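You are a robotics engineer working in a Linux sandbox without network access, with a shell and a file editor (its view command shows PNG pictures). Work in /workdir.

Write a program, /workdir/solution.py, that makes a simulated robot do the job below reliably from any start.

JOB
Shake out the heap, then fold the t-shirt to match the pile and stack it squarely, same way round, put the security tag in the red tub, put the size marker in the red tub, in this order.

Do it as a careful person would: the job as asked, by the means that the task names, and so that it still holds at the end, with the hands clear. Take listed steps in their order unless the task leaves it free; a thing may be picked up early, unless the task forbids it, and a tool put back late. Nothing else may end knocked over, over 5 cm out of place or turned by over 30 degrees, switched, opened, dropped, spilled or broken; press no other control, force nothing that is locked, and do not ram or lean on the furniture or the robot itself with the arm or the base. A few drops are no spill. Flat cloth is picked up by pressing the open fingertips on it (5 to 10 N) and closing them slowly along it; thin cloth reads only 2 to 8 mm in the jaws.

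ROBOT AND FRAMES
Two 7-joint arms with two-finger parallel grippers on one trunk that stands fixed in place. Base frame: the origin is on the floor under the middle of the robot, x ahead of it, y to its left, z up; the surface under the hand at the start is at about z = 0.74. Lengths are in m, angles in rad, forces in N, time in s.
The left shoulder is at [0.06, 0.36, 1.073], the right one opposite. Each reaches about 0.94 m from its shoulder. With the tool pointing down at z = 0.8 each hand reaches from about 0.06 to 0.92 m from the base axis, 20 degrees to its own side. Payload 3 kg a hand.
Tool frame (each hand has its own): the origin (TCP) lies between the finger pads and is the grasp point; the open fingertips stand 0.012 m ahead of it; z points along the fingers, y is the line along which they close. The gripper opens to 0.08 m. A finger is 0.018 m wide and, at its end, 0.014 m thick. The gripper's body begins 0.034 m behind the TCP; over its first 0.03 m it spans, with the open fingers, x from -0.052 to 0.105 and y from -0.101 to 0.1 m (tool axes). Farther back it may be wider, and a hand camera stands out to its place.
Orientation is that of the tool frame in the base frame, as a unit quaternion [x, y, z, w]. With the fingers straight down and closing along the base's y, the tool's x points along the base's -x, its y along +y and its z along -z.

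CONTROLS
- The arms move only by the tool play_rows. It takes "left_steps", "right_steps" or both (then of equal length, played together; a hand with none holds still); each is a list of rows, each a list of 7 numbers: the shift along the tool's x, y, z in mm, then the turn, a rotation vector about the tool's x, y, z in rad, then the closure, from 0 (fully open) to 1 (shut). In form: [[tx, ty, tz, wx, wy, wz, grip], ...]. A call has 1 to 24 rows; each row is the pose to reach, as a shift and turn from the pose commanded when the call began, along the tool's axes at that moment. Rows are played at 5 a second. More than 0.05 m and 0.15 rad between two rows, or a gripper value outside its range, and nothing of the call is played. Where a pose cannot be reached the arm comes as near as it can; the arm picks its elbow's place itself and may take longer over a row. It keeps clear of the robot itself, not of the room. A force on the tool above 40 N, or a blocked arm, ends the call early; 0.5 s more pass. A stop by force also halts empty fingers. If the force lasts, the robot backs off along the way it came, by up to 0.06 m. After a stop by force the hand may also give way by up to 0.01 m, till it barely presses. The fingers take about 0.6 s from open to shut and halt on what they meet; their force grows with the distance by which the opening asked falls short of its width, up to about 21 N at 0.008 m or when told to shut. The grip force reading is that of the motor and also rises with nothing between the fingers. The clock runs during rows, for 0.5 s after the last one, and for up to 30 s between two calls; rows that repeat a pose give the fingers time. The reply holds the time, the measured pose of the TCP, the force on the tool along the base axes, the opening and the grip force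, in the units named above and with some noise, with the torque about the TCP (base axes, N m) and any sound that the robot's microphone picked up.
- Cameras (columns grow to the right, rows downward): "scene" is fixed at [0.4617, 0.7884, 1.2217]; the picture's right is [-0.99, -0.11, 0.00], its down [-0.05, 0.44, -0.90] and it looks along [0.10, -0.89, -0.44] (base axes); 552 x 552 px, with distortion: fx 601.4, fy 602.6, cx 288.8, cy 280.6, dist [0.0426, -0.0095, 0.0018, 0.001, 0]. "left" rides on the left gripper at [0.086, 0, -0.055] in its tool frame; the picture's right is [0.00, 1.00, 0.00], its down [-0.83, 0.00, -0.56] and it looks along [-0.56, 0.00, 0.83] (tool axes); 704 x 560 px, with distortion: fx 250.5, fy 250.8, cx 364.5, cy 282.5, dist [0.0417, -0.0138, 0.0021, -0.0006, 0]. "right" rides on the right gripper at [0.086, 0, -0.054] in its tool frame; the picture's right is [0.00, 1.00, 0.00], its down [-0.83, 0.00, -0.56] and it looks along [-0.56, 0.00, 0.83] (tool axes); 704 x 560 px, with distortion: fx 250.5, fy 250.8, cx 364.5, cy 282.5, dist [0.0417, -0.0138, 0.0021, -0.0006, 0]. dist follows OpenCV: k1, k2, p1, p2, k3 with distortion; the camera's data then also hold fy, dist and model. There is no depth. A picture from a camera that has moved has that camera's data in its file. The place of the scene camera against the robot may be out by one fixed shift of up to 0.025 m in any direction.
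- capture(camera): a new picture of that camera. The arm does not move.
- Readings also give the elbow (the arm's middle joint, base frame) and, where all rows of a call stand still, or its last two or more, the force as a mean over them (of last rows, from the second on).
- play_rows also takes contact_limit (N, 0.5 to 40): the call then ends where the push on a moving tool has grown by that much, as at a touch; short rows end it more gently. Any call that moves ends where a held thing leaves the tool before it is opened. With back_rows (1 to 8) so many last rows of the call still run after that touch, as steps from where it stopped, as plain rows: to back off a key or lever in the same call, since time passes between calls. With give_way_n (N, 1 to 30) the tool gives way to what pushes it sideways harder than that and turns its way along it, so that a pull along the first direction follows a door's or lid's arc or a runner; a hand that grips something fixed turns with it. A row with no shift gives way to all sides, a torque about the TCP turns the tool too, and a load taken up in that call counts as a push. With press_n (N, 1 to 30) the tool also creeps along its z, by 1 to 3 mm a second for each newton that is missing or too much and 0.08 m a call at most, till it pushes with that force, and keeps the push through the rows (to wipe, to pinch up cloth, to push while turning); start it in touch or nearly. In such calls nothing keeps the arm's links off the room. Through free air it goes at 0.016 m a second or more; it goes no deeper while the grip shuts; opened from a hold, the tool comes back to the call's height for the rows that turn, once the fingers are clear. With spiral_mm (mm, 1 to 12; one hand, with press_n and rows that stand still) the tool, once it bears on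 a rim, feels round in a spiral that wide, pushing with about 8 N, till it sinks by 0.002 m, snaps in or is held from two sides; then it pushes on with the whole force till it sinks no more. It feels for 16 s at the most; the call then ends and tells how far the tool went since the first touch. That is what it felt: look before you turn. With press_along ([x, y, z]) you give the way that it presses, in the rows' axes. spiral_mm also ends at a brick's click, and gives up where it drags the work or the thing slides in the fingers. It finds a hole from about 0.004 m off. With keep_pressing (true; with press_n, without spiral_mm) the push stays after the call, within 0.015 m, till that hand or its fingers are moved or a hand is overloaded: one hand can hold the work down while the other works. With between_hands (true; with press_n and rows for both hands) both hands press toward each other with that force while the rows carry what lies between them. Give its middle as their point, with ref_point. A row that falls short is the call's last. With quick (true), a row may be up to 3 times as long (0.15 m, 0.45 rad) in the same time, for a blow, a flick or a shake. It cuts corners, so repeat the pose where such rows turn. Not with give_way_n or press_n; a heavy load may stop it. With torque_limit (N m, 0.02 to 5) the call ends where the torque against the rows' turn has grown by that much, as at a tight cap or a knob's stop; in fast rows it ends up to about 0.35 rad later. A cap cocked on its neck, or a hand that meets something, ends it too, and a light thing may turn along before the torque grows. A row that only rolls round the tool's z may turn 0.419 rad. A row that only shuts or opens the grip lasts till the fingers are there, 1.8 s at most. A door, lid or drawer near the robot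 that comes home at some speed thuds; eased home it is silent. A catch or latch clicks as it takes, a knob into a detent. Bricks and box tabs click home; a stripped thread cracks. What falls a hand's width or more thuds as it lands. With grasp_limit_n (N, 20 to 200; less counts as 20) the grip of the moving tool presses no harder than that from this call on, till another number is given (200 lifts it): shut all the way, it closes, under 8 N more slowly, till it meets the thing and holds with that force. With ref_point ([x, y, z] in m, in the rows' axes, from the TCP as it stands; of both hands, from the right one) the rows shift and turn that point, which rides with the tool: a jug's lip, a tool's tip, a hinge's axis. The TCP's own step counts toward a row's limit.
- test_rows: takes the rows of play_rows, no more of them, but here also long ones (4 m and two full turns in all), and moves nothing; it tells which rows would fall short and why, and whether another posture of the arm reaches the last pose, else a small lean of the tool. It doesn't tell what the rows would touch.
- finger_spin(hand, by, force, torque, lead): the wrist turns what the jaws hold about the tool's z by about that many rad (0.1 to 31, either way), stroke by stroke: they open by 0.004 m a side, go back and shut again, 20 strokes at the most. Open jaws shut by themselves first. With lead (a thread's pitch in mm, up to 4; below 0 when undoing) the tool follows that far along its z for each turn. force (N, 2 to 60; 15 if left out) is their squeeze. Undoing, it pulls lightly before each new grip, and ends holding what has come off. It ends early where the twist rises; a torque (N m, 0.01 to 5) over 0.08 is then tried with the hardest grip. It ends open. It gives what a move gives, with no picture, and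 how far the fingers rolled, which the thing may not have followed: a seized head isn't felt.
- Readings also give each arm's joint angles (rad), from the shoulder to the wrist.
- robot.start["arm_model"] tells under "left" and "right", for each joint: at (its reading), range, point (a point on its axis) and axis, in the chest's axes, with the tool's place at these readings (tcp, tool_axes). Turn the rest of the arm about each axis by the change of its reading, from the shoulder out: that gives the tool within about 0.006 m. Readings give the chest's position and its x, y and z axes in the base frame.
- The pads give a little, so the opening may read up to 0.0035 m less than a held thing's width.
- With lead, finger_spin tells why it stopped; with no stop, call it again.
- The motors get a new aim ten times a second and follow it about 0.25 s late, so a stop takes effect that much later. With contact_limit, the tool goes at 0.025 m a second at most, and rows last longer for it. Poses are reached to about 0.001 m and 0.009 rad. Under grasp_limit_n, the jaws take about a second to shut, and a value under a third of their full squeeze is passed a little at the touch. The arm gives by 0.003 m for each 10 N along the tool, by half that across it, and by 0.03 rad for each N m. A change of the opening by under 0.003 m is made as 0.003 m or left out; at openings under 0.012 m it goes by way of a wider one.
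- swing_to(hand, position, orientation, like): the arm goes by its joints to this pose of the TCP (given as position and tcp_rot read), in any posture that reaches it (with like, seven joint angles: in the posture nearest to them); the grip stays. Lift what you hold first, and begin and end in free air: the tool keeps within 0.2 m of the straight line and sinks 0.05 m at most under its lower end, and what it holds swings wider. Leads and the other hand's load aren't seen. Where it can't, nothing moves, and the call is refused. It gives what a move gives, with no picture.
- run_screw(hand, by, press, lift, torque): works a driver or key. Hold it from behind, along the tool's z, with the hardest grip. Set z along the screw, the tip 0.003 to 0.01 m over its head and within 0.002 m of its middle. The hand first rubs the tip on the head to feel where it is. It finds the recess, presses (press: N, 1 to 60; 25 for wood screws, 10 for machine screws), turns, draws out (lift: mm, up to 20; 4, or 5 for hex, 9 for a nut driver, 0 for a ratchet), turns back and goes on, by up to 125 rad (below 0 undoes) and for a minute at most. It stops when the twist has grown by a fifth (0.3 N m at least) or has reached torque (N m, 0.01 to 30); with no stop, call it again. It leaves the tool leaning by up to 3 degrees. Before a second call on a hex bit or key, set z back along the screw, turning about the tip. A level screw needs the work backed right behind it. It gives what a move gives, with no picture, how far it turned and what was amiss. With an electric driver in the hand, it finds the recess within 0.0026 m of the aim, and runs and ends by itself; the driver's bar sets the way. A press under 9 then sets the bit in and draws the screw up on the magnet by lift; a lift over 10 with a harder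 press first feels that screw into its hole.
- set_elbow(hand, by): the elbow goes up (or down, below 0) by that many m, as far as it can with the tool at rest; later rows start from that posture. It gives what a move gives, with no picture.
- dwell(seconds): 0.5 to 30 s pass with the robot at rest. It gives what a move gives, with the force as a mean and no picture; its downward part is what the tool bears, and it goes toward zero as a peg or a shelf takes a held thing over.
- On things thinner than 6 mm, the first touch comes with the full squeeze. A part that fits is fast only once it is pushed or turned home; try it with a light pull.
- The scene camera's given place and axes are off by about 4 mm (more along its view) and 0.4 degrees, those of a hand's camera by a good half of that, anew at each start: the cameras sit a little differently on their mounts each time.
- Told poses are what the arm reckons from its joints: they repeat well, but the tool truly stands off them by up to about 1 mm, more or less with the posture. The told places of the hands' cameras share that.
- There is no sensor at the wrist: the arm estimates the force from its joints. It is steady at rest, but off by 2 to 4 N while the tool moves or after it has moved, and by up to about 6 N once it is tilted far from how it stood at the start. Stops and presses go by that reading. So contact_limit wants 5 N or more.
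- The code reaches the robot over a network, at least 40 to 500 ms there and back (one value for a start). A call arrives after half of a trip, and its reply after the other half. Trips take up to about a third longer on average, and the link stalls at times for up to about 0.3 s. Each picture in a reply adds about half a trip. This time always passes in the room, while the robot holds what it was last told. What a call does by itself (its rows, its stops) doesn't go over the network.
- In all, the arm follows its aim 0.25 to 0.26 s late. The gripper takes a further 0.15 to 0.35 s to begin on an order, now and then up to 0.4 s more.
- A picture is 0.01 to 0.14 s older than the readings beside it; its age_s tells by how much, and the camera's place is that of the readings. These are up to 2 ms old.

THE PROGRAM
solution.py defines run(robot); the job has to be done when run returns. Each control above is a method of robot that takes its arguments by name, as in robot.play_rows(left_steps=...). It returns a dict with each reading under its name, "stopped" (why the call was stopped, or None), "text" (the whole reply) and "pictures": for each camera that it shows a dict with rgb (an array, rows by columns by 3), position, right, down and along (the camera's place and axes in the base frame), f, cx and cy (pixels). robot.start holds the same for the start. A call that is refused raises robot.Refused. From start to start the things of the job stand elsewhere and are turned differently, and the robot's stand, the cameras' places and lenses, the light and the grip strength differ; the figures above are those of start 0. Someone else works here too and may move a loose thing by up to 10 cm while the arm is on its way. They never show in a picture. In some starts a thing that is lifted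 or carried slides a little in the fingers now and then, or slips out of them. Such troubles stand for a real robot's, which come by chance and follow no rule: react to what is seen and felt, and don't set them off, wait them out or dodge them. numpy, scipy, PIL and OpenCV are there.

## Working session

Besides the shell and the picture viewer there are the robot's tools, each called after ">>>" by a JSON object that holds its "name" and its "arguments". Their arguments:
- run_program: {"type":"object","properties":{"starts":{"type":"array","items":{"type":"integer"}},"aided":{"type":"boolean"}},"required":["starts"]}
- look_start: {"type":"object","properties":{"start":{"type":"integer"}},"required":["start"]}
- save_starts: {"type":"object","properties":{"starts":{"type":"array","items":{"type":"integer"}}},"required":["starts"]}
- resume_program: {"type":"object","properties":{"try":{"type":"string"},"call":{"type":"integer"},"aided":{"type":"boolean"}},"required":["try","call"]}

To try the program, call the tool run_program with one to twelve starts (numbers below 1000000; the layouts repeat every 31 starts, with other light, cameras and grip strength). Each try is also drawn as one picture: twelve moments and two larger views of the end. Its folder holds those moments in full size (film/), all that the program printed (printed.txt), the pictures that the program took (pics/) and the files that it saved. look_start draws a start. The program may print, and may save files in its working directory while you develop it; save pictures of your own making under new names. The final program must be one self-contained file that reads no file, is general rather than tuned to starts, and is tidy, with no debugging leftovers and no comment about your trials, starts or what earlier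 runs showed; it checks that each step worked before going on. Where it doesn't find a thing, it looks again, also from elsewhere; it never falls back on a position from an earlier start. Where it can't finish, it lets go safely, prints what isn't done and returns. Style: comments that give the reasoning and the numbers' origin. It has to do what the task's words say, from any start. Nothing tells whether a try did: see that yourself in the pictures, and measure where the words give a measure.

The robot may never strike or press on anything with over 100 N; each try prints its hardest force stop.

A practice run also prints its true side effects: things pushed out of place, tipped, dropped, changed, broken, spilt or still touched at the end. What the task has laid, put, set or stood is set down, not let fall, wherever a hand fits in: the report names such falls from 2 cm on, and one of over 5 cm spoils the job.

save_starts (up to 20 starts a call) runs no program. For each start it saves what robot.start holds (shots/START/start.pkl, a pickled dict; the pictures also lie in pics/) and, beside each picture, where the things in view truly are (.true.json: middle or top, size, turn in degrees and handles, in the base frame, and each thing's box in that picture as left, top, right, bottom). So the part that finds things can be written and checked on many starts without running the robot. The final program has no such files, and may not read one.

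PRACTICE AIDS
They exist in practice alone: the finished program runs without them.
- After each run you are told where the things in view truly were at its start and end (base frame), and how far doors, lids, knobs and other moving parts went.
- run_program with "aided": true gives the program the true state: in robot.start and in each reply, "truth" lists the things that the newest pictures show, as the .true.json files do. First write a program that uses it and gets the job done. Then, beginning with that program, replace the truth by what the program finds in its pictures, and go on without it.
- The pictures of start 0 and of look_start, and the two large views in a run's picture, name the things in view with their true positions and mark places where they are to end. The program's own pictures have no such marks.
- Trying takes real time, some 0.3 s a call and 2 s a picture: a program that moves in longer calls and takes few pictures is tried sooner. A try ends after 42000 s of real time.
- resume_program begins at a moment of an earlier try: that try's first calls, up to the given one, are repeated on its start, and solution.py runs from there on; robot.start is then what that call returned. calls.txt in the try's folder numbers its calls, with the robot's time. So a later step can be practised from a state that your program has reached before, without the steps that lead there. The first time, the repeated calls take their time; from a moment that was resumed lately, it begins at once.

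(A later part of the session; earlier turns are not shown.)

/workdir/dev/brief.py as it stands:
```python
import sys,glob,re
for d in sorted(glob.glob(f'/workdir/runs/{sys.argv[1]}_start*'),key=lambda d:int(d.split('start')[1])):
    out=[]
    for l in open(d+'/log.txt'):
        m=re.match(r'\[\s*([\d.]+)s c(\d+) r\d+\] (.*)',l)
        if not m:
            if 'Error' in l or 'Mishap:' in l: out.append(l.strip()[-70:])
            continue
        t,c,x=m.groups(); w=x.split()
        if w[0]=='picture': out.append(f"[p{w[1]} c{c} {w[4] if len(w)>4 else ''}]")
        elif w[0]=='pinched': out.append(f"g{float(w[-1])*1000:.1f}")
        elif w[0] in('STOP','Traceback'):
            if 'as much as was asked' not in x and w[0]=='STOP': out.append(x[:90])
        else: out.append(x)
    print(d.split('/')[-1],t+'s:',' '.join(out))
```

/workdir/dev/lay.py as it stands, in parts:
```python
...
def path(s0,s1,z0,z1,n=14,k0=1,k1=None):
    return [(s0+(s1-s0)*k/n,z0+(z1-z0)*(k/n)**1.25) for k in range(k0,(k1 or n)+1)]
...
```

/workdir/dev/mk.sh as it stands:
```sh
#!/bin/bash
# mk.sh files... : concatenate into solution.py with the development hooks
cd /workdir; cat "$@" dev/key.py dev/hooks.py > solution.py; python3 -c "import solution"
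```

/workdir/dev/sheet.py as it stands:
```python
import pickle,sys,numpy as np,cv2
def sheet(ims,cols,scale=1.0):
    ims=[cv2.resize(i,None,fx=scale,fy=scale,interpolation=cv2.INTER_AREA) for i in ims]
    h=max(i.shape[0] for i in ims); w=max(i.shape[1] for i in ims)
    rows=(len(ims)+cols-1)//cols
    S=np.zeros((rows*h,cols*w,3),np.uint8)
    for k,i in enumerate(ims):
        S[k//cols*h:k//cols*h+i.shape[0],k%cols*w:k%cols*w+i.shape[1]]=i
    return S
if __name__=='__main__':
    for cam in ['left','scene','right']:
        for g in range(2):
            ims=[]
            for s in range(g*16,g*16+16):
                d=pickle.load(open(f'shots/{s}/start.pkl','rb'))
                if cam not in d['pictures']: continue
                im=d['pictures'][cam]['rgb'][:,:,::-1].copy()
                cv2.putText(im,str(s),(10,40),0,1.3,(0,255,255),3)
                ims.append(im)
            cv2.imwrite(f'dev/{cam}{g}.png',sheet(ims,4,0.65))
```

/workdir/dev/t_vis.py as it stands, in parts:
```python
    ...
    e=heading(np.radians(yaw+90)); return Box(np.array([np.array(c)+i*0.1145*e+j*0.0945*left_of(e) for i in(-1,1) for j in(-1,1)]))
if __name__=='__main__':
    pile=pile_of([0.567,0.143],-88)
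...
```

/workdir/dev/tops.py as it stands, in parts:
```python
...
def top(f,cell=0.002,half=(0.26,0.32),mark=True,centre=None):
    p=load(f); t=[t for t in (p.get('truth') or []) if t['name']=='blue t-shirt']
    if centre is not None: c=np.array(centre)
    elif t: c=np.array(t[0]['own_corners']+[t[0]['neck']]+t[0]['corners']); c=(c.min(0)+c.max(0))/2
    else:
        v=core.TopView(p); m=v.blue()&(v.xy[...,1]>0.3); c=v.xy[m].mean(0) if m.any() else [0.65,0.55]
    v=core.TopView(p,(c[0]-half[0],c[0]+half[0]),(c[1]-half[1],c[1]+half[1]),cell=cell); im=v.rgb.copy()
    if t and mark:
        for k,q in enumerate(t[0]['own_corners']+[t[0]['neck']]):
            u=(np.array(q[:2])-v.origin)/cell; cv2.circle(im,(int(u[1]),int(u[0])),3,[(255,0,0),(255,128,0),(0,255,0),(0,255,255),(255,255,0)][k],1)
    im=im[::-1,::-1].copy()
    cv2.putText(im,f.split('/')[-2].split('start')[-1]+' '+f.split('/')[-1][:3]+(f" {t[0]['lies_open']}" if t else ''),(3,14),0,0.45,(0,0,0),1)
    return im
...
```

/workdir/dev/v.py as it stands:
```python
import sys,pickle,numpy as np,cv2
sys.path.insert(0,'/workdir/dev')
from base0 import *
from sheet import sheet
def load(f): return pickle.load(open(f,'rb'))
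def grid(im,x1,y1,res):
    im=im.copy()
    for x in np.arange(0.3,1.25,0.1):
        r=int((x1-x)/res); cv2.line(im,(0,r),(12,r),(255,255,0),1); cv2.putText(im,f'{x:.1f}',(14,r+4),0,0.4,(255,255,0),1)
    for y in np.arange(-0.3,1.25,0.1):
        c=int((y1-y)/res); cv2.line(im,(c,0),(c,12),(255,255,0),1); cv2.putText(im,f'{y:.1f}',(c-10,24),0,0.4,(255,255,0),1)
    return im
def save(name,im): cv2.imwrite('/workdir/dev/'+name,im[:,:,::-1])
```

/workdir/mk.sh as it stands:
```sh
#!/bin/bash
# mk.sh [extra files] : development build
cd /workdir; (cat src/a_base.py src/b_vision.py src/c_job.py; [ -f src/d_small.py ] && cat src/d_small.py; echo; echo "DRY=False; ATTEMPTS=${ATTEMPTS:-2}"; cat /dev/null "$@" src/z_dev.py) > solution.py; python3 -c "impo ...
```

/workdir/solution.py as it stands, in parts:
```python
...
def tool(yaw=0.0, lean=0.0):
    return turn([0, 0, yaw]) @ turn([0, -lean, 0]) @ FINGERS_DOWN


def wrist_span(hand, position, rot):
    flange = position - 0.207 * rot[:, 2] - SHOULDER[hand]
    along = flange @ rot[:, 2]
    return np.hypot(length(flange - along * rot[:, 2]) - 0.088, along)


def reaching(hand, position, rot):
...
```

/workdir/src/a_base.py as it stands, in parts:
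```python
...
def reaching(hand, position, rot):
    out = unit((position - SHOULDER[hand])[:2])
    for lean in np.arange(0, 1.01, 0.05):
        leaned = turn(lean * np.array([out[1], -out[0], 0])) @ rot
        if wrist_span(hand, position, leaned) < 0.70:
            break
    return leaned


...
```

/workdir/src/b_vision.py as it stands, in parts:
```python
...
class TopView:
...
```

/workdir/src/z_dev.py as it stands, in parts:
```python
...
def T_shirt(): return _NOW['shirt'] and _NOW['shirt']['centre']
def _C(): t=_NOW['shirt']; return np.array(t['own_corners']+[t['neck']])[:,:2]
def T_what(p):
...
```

```bash
cd /workdir && python3 - <<'E'
import solution as S, numpy as np
from scipy.spatial.transform import Rotation as R
for p,y in (([0.83,0.475,0.768],0.0),([0.854,0.464,0.768],0.0),([0.63,0.68,1.28],-0.6),([0.63,0.68,1.30],-0.6),([0.6,0.64,1.30],-0.6),([0.58,0.4,1.30],-0.6)):
    p=np.array(p); r=S.reaching('left',p,S.tool(y)); print(p,round(np.arccos(-r[2,2]),2),round(S.wrist_span('left',p,r),3), round(S.wrist_span('left',p+[0.025,-0.012,0],r),3),round(S.wrist_span('left',p+[0,0,0.02],r),3))
E
grep -n "^1[3-6] " runs/020_start13/moves.txt | cut -c1-200;  grep -n "^8[4-8] " runs/020_start13/moves.txt | cut -c1-300
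```

```text
[0.83  0.475 0.768] 0.0 0.697 0.72 0.695
[0.854 0.464 0.768] 0.15 0.692 0.715 0.689
[0.63 0.68 1.28] 0.05 0.69 0.703 0.702
[0.63 0.68 1.3 ] 0.1 0.691 0.704 0.703
[0.6  0.64 1.3 ] 0.0 0.678 0.691 0.691
[0.58 0.4  1.3 ] 0.0 0.613 0.631 0.628
10:14 31.4 {'hand': 'right'} | r n0 [0.4201, 0.2002, 0.9798] gap 0.0799 F [1.0, 0.1, -0.4] q [0.721, 0.316, 0.243, 2.154, -0.374, 0.087, -2.85]
11:15 33.0 {'quick': True} | l n6 [0.6597, 0.5493, 1.2617] gap 0.0799 F [-0.8, 2.7, 0.3] q [-0.176, 0.721, -0.304, 0.464, 0.115, 2.201, -0.374]
13:16 39.0 {'quick': True} | l n19 [0.5492, 0.3602, 0.9754] gap 0.0799 F [-2.2, 2.8, 0.6] q [-0.187, 0.335, -0.049, 1.929, 0.574, 1.625, -2.601] | r n19 [0.4881, 0.2678, 0.9456] gap 0.064 F [-0.4, 2.8
74:84 177.7 {} | l n13 [0.8074, 0.4878, 0.8046] gap 0.0 F [-1.1, 1.4, -0.4] q [-0.051, 1.018, -0.178, 1.192, 0.188, 0.944, -2.206] | r n13 [0.6874, 0.2539, 0.802] gap 0.0 F [0.0, 1.5, 1.4] q [0.653, 1.309, 0.185, 0.935, -0.414, 0.223, -2.908]
75:85 179.6 {} | l n3 [0.8298, 0.4761, 0.7679] gap 0.0 F [0.4, 1.2, -1.4] q [-0.059, 1.19, -0.162, 0.967, 0.182, 0.993, -2.168] | r n3 [0.6902, 0.2538, 0.781] gap 0.0 F [1.1, 0.3, 1.1] q [0.654, 1.391, 0.204, 0.829, -0.405, 0.272, -2.943]
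76:86 181.0 {} | l n1 [0.8298, 0.4761, 0.7679] gap 0.022 F [0.6, 1.1, -1.5] q [-0.059, 1.19, -0.162, 0.967, 0.182, 0.993, -2.168] | r n1 [0.6902, 0.2536, 0.7799] gap 0.022 F [1.0, 0.3, 1.0] q [0.654, 1.395, 0.204, 0.824, -0.405, 0.272, -2.943]
77:87 182.4 {} | l n6 [0.8541, 0.4639, 0.768] gap 0.022 F [-0.9, 1.4, -1.2] q [-0.087, 1.442, -0.147, 0.492, 0.157, 1.211, -2.11] | r n6 [0.7053, 0.2346, 0.7804] gap 0.022 F [0.7, 1.5, 0.8] q [0.609, 1.381, 0.229, 0.855, -0.408, 0.258, -2.981]
79:88 185.7 {'quick': True} | l n9 [0.6499, -0.0619, 1.0699] gap 0.0799 F [-0.3, 2.2, -1.1] q [0.757, 0.724, -0.302, 1.011, 0.332, 1.552, 0.483]
```

```bash
cd /workdir && sed -i 's/if wrist_span(hand, position, leaned) < 0.70:/if wrist_span(hand, position, leaned) < 0.68:/' src/a_base.py && ATTEMPTS=1 ./mk.sh
```

```text
(no output)
```

>>> {"name": "run_program", "arguments": {"starts": [0,1,2,3,4,5,13,27], "aided": true}}

```text
start 0: the program ran to its end; ended at 64 s after 26 calls; force stops 0; side effects: none; picture: runs/021_start0/film.png
truly, at the start (base frame, m): blue t-shirt middle [0.651, 0.368, 0.77], its own corners (two of the hem, then the upper outer ends) [[0.722, 0.376, 0.742], [0.666, 0.369, 0.741], [0.615, 0.469, 0.741], [0.711, 0.292, 0.741]], the middle of its top edge [0.564, 0.394, 0.744], 20% lying open; security tag middle [0.487, -0.124, 0.749], turned 162.0 degrees; red tub top [0.598, -0.119, 0.743], turned -91.0 degrees; size marker middle [0.468, -0.172, 0.75], turned -82.0 degrees; lint sheet pack middle [0.615, -0.499, 0.807], turned -86.0 degrees; rim block pack middle [0.545, -0.499, 0.802], turned -85.0 degrees; display hook middle [0.735, -0.44, 0.807], turned -90.0 degrees; lint sheet pack middle [0.545, -0.582, 0.807],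 turned -85.0 degrees; display hook middle [0.735, -0.5, 0.807], turned -90.0 degrees; rim block pack middle [0.615, -0.582, 0.802], turned -94.0 degrees; display hook middle [0.735, -0.56, 0.807], turned -90.0 degrees; red tub middle [0.598, -0.119, 0.762], turned -91.0 degrees; folded blue t-shirt middle [0.577, 0.088, 0.771], turned -82.0 degrees; folded blue t-shirt middle [0.589, 0.098, 0.75], turned -84.0 degrees
truly, at the end (base frame, m): blue t-shirt middle [0.624, 0.559, 0.757], its own corners (two of the hem, then the upper outer ends) [[0.581, 0.509, 0.753], [0.597, 0.634, 0.78], [0.595, 0.442, 0.741], [0.65, 0.782, 0.758]], the middle of its top edge [0.536, 0.583, 0.745], 34% lying open; security tag middle [0.487, -0.124, 0.749], turned 162.0 degrees; red tub top [0.598, -0.119, 0.743], turned -91.0 degrees; size marker middle [0.468, -0.172, 0.75], turned -82.0 degrees; rim block pack middle [0.545, -0.499, 0.802], turned -85.0 degrees; red tub middle [0.598, -0.119, 0.762], turned -91.0 degrees; lint sheet pack middle [0.615, -0.499, 0.807], turned -86.0 degrees; lint sheet pack middle [0.545, -0.582, 0.807], turned -85.0 degrees; rim block pack middle [0.615, -0.582, 0.802], turned -94.0 degrees; display hook middle [0.735, -0.44, 0.807], turned -90.0 degrees

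start 1: the program ran to its end; ended at 57 s after 26 calls; force stops 0; side effects: none; picture: runs/021_start1/film.png
truly, at the start (base frame, m): blue t-shirt middle [0.668, 0.393, 0.77], its own corners (two of the hem, then the upper outer ends) [[0.598, 0.385, 0.742], [0.653, 0.391, 0.741], [0.705, 0.291, 0.741], [0.609, 0.468, 0.741]], the middle of its top edge [0.755, 0.366, 0.744], 20% lying open; security tag middle [0.482, -0.1, 0.749], turned -159.0 degrees; red tub top [0.653, -0.163, 0.743], turned -90.0 degrees; size marker middle [0.545, -0.14, 0.75], turned 71.0 degrees; folded blue t-shirt middle [0.571, 0.076, 0.771], turned -96.0 degrees; folded blue t-shirt middle [0.581, 0.074, 0.75], turned -98.0 degrees; rim block pack middle [0.545, -0.499, 0.802], turned -85.0 degrees; lint sheet pack middle [0.615, -0.499, 0.807], turned -86.0 degrees; red tub middle [0.653, -0.163, 0.762], turned -90.0 degrees; lint sheet pack middle [0.545, -0.582, 0.807], turned -85.0 degrees; display hook middle [0.735, -0.44, 0.807], turned -90.0 degrees; rim block pack middle [0.615, -0.582, 0.802], turned -94.0 degrees; display hook middle [0.735, -0.5, 0.807], turned -90.0 degrees
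truly, at the end (base frame, m): blue t-shirt middle [0.61, 0.538, 0.76], its own corners (two of the hem, then the upper outer ends) [[0.548, 0.443, 0.741], [0.587, 0.449, 0.787], [0.669, 0.748, 0.741], [0.603, 0.615, 0.786]], the middle of its top edge [0.725, 0.503, 0.742], 33% lying open; security tag middle [0.482, -0.1, 0.749], turned -159.0 degrees; red tub top [0.653, -0.163, 0.743], turned -90.0 degrees; size marker middle [0.545, -0.14, 0.75], turned 71.0 degrees; rim block pack middle [0.545, -0.499, 0.802], turned -85.0 degrees; lint sheet pack middle [0.615, -0.499, 0.807], turned -86.0 degrees; red tub middle [0.653, -0.163, 0.762], turned -90.0 degrees; lint sheet pack middle [0.545, -0.582, 0.807], turned -85.0 degrees; rim block pack middle [0.615, -0.582, 0.802], turned -94.0 degrees; display hook middle [0.735, -0.44, 0.807], turned -90.0 degrees

start 2: the program ran to its end; ended at 53 s after 28 calls; force stops 0; side effects: none; picture: runs/021_start2/film.png
truly, at the start (base frame, m): blue t-shirt middle [0.651, 0.317, 0.77], its own corners (two of the hem, then the upper outer ends) [[0.722, 0.325, 0.742], [0.667, 0.319, 0.741], [0.615, 0.419, 0.741], [0.711, 0.242, 0.741]], the middle of its top edge [0.564, 0.344, 0.744], 20% lying open; security tag middle [0.466, -0.219, 0.751], turned -52.0 degrees; red tub top [0.627, -0.203, 0.743], turned -103.0 degrees; size marker middle [0.475, -0.136, 0.75], turned -128.0 degrees; folded blue t-shirt middle [0.576, 0.022, 0.771], turned -88.0 degrees; folded blue t-shirt middle [0.586, 0.027, 0.75], turned -90.0 degrees; rim block pack middle [0.545, -0.549, 0.802], turned -85.0 degrees; lint sheet pack middle [0.615, -0.549, 0.807], turned -86.0 degrees; red tub middle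 [0.627, -0.203, 0.762], turned -103.0 degrees; lint sheet pack middle [0.545, -0.632, 0.807], turned -86.0 degrees; display hook middle [0.735, -0.49, 0.807], turned -90.0 degrees; rim block pack middle [0.615, -0.632, 0.802], turned -94.0 degrees; display hook middle [0.735, -0.55, 0.807], turned -90.0 degrees; clothes basket middle [0.87, -0.071, 0.765], turned -86.0 degrees
truly, at the end (base frame, m): blue t-shirt middle [0.603, 0.563, 0.761], its own corners (two of the hem, then the upper outer ends) [[0.578, 0.602, 0.772], [0.516, 0.498, 0.75], [0.665, 0.567, 0.775], [0.63, 0.481, 0.778]], the middle of its top edge [0.69, 0.678, 0.745], 26% lying open; security tag middle [0.466, -0.219, 0.751], turned -52.0 degrees; red tub top [0.627, -0.203, 0.743], turned -103.0 degrees; size marker middle [0.475, -0.136, 0.75], turned -128.0 degrees; red tub middle [0.627, -0.203, 0.762], turned -103.0 degrees; rim block pack middle [0.545, -0.549, 0.802], turned -85.0 degrees; lint sheet pack middle [0.615, -0.549, 0.807], turned -86.0 degrees; folded blue t-shirt middle [0.576, 0.022, 0.771], turned -88.0 degrees; lint sheet pack middle [0.545, -0.632, 0.807], turned -86.0 degrees; folded blue t-shirt middle [0.586, 0.027, 0.75], turned -90.0 degrees

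start 3: the program ran to its end; ended at 228 s after 99 calls; force stops 0; side effects: none; picture: runs/021_start3/film.png
truly, at the start (base frame, m): blue t-shirt middle [0.669, 0.493, 0.77], its own corners (two of the hem, then the upper outer ends) [[0.598, 0.485, 0.742], [0.653, 0.491, 0.741], [0.705, 0.391, 0.741], [0.609, 0.568, 0.741]], the middle of its top edge [0.756, 0.466, 0.744], 20% lying open; security tag middle [0.533, -0.047, 0.749], turned 75.0 degrees; red tub top [0.65, -0.057, 0.743], turned -85.0 degrees; size marker middle [0.549, -0.12, 0.75], turned -116.0 degrees; folded blue t-shirt middle [0.576, 0.174, 0.771], turned -79.0 degrees; folded blue t-shirt middle [0.587, 0.186, 0.75], turned -82.0 degrees; rim block pack middle [0.545, -0.399, 0.802], turned -85.0 degrees; lint sheet pack middle [0.615, -0.399, 0.807], turned -86.0 degrees; lint sheet pack middle [0.545, -0.482, 0.807], turned -86.0 degrees; red tub middle [0.65, -0.057, 0.762], turned -85.0 degrees; rim block pack middle [0.615, -0.482, 0.802], turned -94.0 degrees; display hook middle [0.735, -0.34, 0.807], turned -90.0 degrees; display hook middle [0.735, -0.4, 0.807], turned -90.0 degrees
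truly, at the end (base frame, m): blue t-shirt middle [0.639, 0.399, 0.752], its own corners (two of the hem, then the upper outer ends) [[0.589, 0.338, 0.749], [0.456, 0.347, 0.743], [0.491, 0.286, 0.741], [0.852, 0.516, 0.754]], the middle of its top edge [0.619, 0.503, 0.749], 40% lying open; security tag middle [0.533, -0.047, 0.749], turned 75.0 degrees; red tub top [0.65, -0.057, 0.743], turned -85.0 degrees; size marker middle [0.549, -0.12, 0.75], turned -116.0 degrees; rim block pack middle [0.545, -0.399, 0.802], turned -85.0 degrees; lint sheet pack middle [0.615, -0.399, 0.807], turned -86.0 degrees; lint sheet pack middle [0.545, -0.482, 0.807], turned -86.0 degrees; rim block pack middle [0.615, -0.482, 0.802], turned -94.0 degrees; display hook middle [0.735, -0.34, 0.807], turned -90.0 degrees; display hook middle [0.735, -0.4, 0.807], turned -90.0 degrees; red tub middle [0.65, -0.057, 0.762], turned -85.0 degrees; display hook middle [0.735, -0.46, 0.807], turned -90.0 degrees

start 4: the program ran to its end; ended at 262 s after 97 calls; force stops 0; side effects: none; picture: runs/021_start4/film.png
truly, at the start (base frame, m): blue t-shirt middle [0.668, 0.493, 0.77], its own corners (two of the hem, then the upper outer ends) [[0.598, 0.485, 0.742], [0.653, 0.491, 0.741], [0.705, 0.391, 0.741], [0.609, 0.568, 0.741]], the middle of its top edge [0.755, 0.466, 0.744], 20% lying open; security tag middle [0.517, -0.007, 0.751], turned -64.0 degrees; red tub top [0.577, -0.137, 0.743], turned -158.0 degrees; size marker middle [0.467, 0.004, 0.75], turned -133.0 degrees; folded blue t-shirt middle [0.567, 0.143, 0.771], turned -88.0 degrees; folded blue t-shirt middle [0.577, 0.148, 0.75], turned -90.0 degrees; red tub middle [0.577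, -0.137, 0.762], turned -158.0 degrees; rim block pack middle [0.545, -0.399, 0.802], turned -85.0 degrees; lint sheet pack middle [0.615, -0.399, 0.807], turned -86.0 degrees; lint sheet pack middle [0.545, -0.482, 0.807], turned -85.0 degrees; display hook middle [0.735, -0.34, 0.807], turned -90.0 degrees; rim block pack middle [0.615, -0.482, 0.802], turned -94.0 degrees; clothes basket middle [0.865, 0.026, 0.765], turned -90.0 degrees; display hook middle [0.735, -0.4, 0.807], turned -90.0 degrees
truly, at the end (base frame, m): blue t-shirt middle [0.622, 0.401, 0.75], its own corners (two of the hem, then the upper outer ends) [[0.443, 0.419, 0.747], [0.588, 0.33, 0.741], [0.862, 0.529, 0.749], [0.418, 0.353, 0.742]], the middle of its top edge [0.606, 0.536, 0.742], 53% lying open; security tag middle [0.517, -0.007, 0.751], turned -64.0 degrees; red tub top [0.577, -0.137, 0.743], turned -158.0 degrees; size marker middle [0.467, 0.004, 0.75], turned -133.0 degrees; rim block pack middle [0.545, -0.399, 0.802], turned -85.0 degrees; lint sheet pack middle [0.615, -0.399, 0.807], turned -86.0 degrees; lint sheet pack middle [0.545, -0.482, 0.807], turned -85.0 degrees; red tub middle [0.577, -0.137, 0.762], turned -158.0 degrees; rim block pack middle [0.615, -0.482, 0.802], turned -94.0 degrees; display hook middle [0.735, -0.34, 0.807], turned -90.0 degrees; display hook middle [0.735, -0.4, 0.807], turned -90.0 degrees; display hook middle [0.735, -0.46, 0.807], turned -90.0 degrees

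start 5: the program ran to its end; ended at 51 s after 26 calls; force stops 0; side effects: none; picture: runs/021_start5/film.png
truly, at the start (base frame, m): blue t-shirt middle [0.669, 0.393, 0.77], its own corners (two of the hem, then the upper outer ends) [[0.598, 0.385, 0.742], [0.653, 0.391, 0.741], [0.705, 0.291, 0.741], [0.609, 0.468, 0.741]], the middle of its top edge [0.756, 0.366, 0.744], 20% lying open; security tag middle [0.492, -0.201, 0.749], turned 15.0 degrees; red tub top [0.634, -0.145, 0.743], turned -100.0 degrees; size marker middle [0.466, -0.094, 0.75], turned 159.0 degrees; folded blue t-shirt middle [0.583, 0.071, 0.771], turned -95.0 degrees; folded blue t-shirt middle [0.593, 0.069, 0.75], turned -97.0 degrees; rim block pack middle [0.545, -0.499, 0.802], turned -85.0 degrees; red tub middle [0.634, -0.145, 0.762], turned -100.0 degrees; lint sheet pack middle [0.615, -0.499, 0.807], turned -86.0 degrees; display hook middle [0.735, -0.44, 0.807], turned -90.0 degrees; lint sheet pack middle [0.545, -0.582, 0.807], turned -86.0 degrees; rim block pack middle [0.615, -0.582, 0.802], turned -94.0 degrees; display hook middle [0.735, -0.5, 0.807], turned -90.0 degrees; clothes basket middle [0.877, -0.038, 0.765], turned -86.0 degrees; display hook middle [0.735, -0.56, 0.807], turned -90.0 degrees
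truly, at the end (base frame, m): blue t-shirt middle [0.627, 0.568, 0.756], its own corners (two of the hem, then the upper outer ends) [[0.612, 0.563, 0.748], [0.598, 0.613, 0.771], [0.635, 0.452, 0.741], [0.641, 0.768, 0.751]], the middle of its top edge [0.708, 0.559, 0.742], 34% lying open; security tag middle [0.492, -0.201, 0.749], turned 15.0 degrees; red tub top [0.634, -0.145, 0.743], turned -100.0 degrees; size marker middle [0.466, -0.094, 0.75], turned 159.0 degrees; rim block pack middle [0.545, -0.499, 0.802], turned -85.0 degrees; red tub middle [0.634, -0.145, 0.762], turned -100.0 degrees; lint sheet pack middle [0.615, -0.499, 0.807], turned -86.0 degrees; lint sheet pack middle [0.545, -0.582, 0.807], turned -86.0 degrees; rim block pack middle [0.615, -0.582, 0.802], turned -94.0 degrees; display hook middle [0.735, -0.44, 0.807], turned -90.0 degrees

start 13: the program ran to its end; ended at 52 s after 28 calls; force stops 0; side effects: none; picture: runs/021_start13/film.png
truly, at the start (base frame, m): blue t-shirt middle [0.669, 0.293, 0.77], its own corners (two of the hem, then the upper outer ends) [[0.598, 0.285, 0.742], [0.653, 0.291, 0.741], [0.705, 0.191, 0.741], [0.609, 0.368, 0.741]], the middle of its top edge [0.755, 0.266, 0.744], 20% lying open; security tag middle [0.596, -0.206, 0.749], turned -172.0 degrees; red tub top [0.626, -0.321, 0.743], turned 93.0 degrees; size marker middle [0.482, -0.253, 0.75], turned -22.0 degrees; folded blue t-shirt middle [0.583, -0.065, 0.771], turned -84.0 degrees; folded blue t-shirt middle [0.594, -0.057, 0.75], turned -87.0 degrees; rim block pack middle [0.545, -0.599, 0.802], turned -85.0 degrees; red tub middle [0.626, -0.321, 0.762], turned 93.0 degrees; lint sheet pack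 middle [0.615, -0.599, 0.807], turned -86.0 degrees; lint sheet pack middle [0.545, -0.682, 0.807], turned -85.0 degrees; rim block pack middle [0.615, -0.682, 0.802], turned -94.0 degrees; display hook middle [0.735, -0.54, 0.807], turned -90.0 degrees
truly, at the end (base frame, m): blue t-shirt middle [0.617, 0.486, 0.756], its own corners (two of the hem, then the upper outer ends) [[0.586, 0.463, 0.742], [0.592, 0.614, 0.75], [0.597, 0.36, 0.741], [0.662, 0.648, 0.761]], the middle of its top edge [0.689, 0.439, 0.742], 33% lying open; security tag middle [0.596, -0.206, 0.749], turned -172.0 degrees; red tub top [0.626, -0.321, 0.743], turned 93.0 degrees; size marker middle [0.482, -0.253, 0.75], turned -22.0 degrees; red tub middle [0.626, -0.321, 0.762], turned 93.0 degrees; folded blue t-shirt middle [0.583, -0.065, 0.771], turned -84.0 degrees; folded blue t-shirt middle [0.594, -0.057, 0.75], turned -87.0 degrees; rim block pack middle [0.545, -0.599, 0.802], turned -85.0 degrees; lint sheet pack middle [0.615, -0.599, 0.807], turned -86.0 degrees

start 27: the program ran to its end; ended at 177 s after 79 calls; force stops 0; side effects: tee on the floor; picture: runs/021_start27/film.png
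truly, at the start (base frame, m): blue t-shirt middle [0.651, 0.468, 0.77], its own corners (two of the hem, then the upper outer ends) [[0.722, 0.476, 0.742], [0.666, 0.469, 0.741], [0.615, 0.569, 0.741], [0.711, 0.392, 0.741]], the middle of its top edge [0.564, 0.494, 0.744], 20% lying open; security tag middle [0.518, -0.095, 0.749], turned -92.0 degrees; red tub top [0.647, 0.01, 0.743], turned -88.0 degrees; size marker middle [0.548, -0.036, 0.75], turned -142.0 degrees; lint sheet pack middle [0.615, -0.399, 0.807], turned -86.0 degrees; rim block pack middle [0.545, -0.399, 0.802], turned -85.0 degrees; display hook middle [0.735, -0.34, 0.807], turned -90.0 degrees; folded blue t-shirt middle [0.575, 0.213, 0.771], turned -82.0 degrees; folded blue t-shirt middle [0.586, 0.224, 0.75], turned -84.0 degrees; display hook middle [0.735, -0.4, 0.807], turned -90.0 degrees; lint sheet pack middle [0.545, -0.482, 0.807], turned -85.0 degrees; rim block pack middle [0.615, -0.482, 0.802], turned -94.0 degrees; display hook middle [0.735, -0.46, 0.807], turned -90.0 degrees; red tub middle [0.647, 0.01, 0.762], turned -88.0 degrees
truly, at the end (base frame, m): blue t-shirt middle [0.384, 0.384, 0.026], its own corners (two of the hem, then the upper outer ends) [[0.273, 0.465, 0.005], [0.395, 0.235, 0.013], [0.306, 0.432, 0.001], [0.53, 0.394, 0.002]], the middle of its top edge [0.412, 0.364, 0.001], 23% lying open; security tag middle [0.518, -0.095, 0.749], turned -92.0 degrees; red tub top [0.647, 0.01, 0.743], turned -88.0 degrees; size marker middle [0.548, -0.036, 0.75], turned -142.0 degrees; rim block pack middle [0.545, -0.399, 0.802], turned -85.0 degrees; lint sheet pack middle [0.615, -0.399, 0.807], turned -86.0 degrees; lint sheet pack middle [0.545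, -0.482, 0.807], turned -85.0 degrees; rim block pack middle [0.615, -0.482, 0.802], turned -94.0 degrees; display hook middle [0.735, -0.34, 0.807], turned -90.0 degrees; display hook middle [0.735, -0.4, 0.807], turned -90.0 degrees; display hook middle [0.735, -0.46, 0.807], turned -90.0 degrees
```

```bash
cd /workdir; python3 dev/brief.py 021
```

```text
021_start0 53.4s: [p1 c3 0.2] pile [0.572 0.087] 0.153 0.215 0.177 ([0.577, 0.088], np.float64(0.14)) [p2 c5 0.2] heap [0.647 0.369] [0.651, 0.368, 0.77] [p3 c11 0.33] pinch l s3:1 g3.1 [p4 c18 0.42] pinch l h1:1 g3.4 MISHAP swing_to was refused: it found no way there; nothing moved
021_start1 47.3s: [p1 c3 0.2] pile [0.574 0.074] -0.086 0.209 0.173 ([0.571, 0.076], np.float64(-0.105)) [p2 c5 0.2] heap [0.671 0.385] [0.668, 0.393, 0.77] [p3 c11 0.31] pinch l s2:1 g1.7 [p4 c18 0.43] pinch l s3:1 g3.4 MISHAP swing_to was refused: it found no way there; nothing moved
021_start2 43.9s: [p1 c3 0.2] [p2 c5 0.2] pile [0.575 0.02 ] 0.022 0.213 0.178 ([0.576, 0.022], np.float64(0.035)) [p3 c7 0.2] heap [0.653 0.319] [0.651, 0.317, 0.77] [p4 c13 0.34] pinch l n:2/s2:7 g3.1 [p5 c20 0.32] pinch l h0:0/h1:3 g2.2 MISHAP swing_to was refused: it found no way there; nothing moved
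021_start3 215.6s: [p1 c3 0.2] [p2 c5 0.2] pile [0.574 0.18 ] 0.197 0.211 0.175 ([0.576, 0.174], np.float64(0.192)) [p3 c7 0.2] heap [0.666 0.492] [0.669, 0.493, 0.77] [p4 c13 0.33] pinch l s3:1 g3.7 [p5 c20 0.4] pinch l h1:2 g2.2 handover g4.8 [p6 c33 0.33] pinch l s3:0 g2.6 taut 0.33 0.428 [p7 c45 0.52] area 0.083 pinch l s2:1 g3.0 taut 0.19 0.302 [p8 c56 0.44] area 0.058 pinch l s3:1 g3.0 taut 0.29 0.426 [p9 c69 0.55] area 0.089 pinch l s2:1 g3.0 taut 0.2 0.336 [p10 c81 0.39] area 0.048 pinch l s3:1 g4.1 taut 0.27 0.428 [p11 c94 0.55] area 0.086 MISHAP the hem was not found
021_start4 248.1s: [p1 c3 0.2] [p2 c5 0.2] pile [0.565 0.144] 0.022 0.213 0.178 ([0.567, 0.143], np.float64(0.035)) [p3 c7 0.2] heap [0.668 0.486] [0.668, 0.493, 0.77] [p4 c13 0.36] pinch l s2:1 g2.0 [p5 c20 0.34] pinch l h0:1 g2.7 handover g6.1 [p6 c33 0.31] pinch l s2:5 g3.1 taut 0.32 0.428 [p7 c45 0.55] area 0.087 pinch l s3:1 g2.7 taut 0.21 0.325 [p8 c56 0.66] area 0.088 pinch l s2:1 g2.4 taut 0.34 0.43 [p9 c68 0.63] area 0.101 pinch l s3:1 g2.0 taut 0.21 0.348 [p10 c80 0.62] area 0.082 pinch l s2:1 g2.7 taut 0.33 0.423 [p11 c92 0.64] area 0.102 MISHAP the hem was not found
021_start5 41.7s: [p1 c3 0.2] pile [0.581 0.074] -0.091 0.213 0.178 ([0.583, 0.071], np.float64(-0.087)) [p2 c5 0.2] heap [0.668 0.389] [0.669, 0.393, 0.77] [p3 c11 0.31] pinch l s3:0/h0:6 g4.2 [p4 c18 0.44] pinch l h1:1 g2.5 MISHAP swing_to was refused: it found no way there; nothing moved
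021_start13 42.3s: [p1 c3 0.2] [p2 c5 0.2] pile [ 0.578 -0.066] 0.114 0.213 0.177 ([0.583, -0.065], np.float64(0.105)) [p3 c7 0.2] heap [0.666 0.286] [0.669, 0.293, 0.77] [p4 c13 0.36] pinch l s3:0 g2.7 [p5 c20 0.42] pinch l h1:1 g3.1 MISHAP swing_to was refused: it found no way there; nothing moved
021_start27 163.9s: [p1 c3 0.2] [p2 c5 0.2] pile [0.572 0.213] 0.148 0.213 0.177 ([0.575, 0.213], np.float64(0.14)) [p3 c7 0.2] heap [0.649 0.471] [0.651, 0.468, 0.77] [p4 c13 0.32] pinch l s2:5/n:6 g2.4 [p5 c20 0.37] pinch l h0:0/h1:3 g3.0 handover g6.2 [p6 c33 0.27] pinch l n:3 g3.7 taut 0.3 0.429 [p7 c46 0.41] area 0.057 pinch l s3:1/h1:7 g2.2 taut 0.19 0.345 [p8 c58 0.33] area 0.039 pinch l n:12 g3.5 taut 0.17 0.34 [p9 c70 0.11] area 0.007 pinch l s3:6 g40.0 MISHAP the left hand fell short
```

```bash
cd /workdir && cat > dev/tp.py <<'E'
import sys,glob,re
sys.path.insert(0,'/workdir/dev'); sys.path.insert(0,'/workdir')
from v import load,save,sheet
import numpy as np,cv2,solution as S
# tp.py out cols cell run:start:p-p ...   fixed frame x .36...95, y .1...95
def top(f,cell,centre=(0.64,0.5),half=(0.29,0.36)):
    p=load(f); t=[t for t in (p.get('truth') or []) if t['name']=='blue t-shirt']
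    v=S.TopView(p,np.array(centre),half,cell=cell); im=v.rgb.astype(np.uint8).copy()
    def px(q): u=(np.array(q[:2])-v.xy[0,0])/cell; return (int(u[1]),int(u[0]))
    if t:
        for k,q in enumerate(t[0]['own_corners']+[t[0]['neck']]):
            cv2.circle(im,px(q),4,[(255,0,0),(255,128,0),(0,255,0),(0,255,255),(255,255,0)][k],-1 if q[2]<0.8 else 1)
    r=p['state'].get('right_position')
    if r: cv2.drawMarker(im,px(r),(255,0,255),0,10,1)
    im=im[::-1,::-1].copy()
    cv2.putText(im,f.split('/')[-2].split('start')[-1]+' '+f.split('/')[-1][:3]+(f" {t[0]['lies_open']}" if t else ''),(3,14),0,0.45,(0,0,0),1)
    return im
def files(specs):
    out=[]
    for s in specs:
        run,st,ps=s.split(':')
        for a in st.split(','):
            for p in ps.split(','):
                al=sorted(glob.glob(f'/workdir/runs/{run}_start{a}/p*_*.pkl'))
                if p.startswith('L'): out.append([f for f in al if 'left' in f][-int(p[1:] or 1)]); continue
                lo,hi=(p.split('-')*2)[:2] if '-' not in p else p.split('-')
                out+=[f for f in al if int(lo)<=int(f.split('/')[-1][1:3])<=int(hi)]
    return out
if __name__=='__main__':
    out,cols,cell=sys.argv[1],int(sys.argv[2]),float(sys.argv[3])
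    save(out,sheet([top(f,cell) for f in files(sys.argv[4:])],cols))
E
python3 dev/tp.py o.png 5 0.0024 021:3,4:6-10 021:27:6-9
```

```text
(no output)
```

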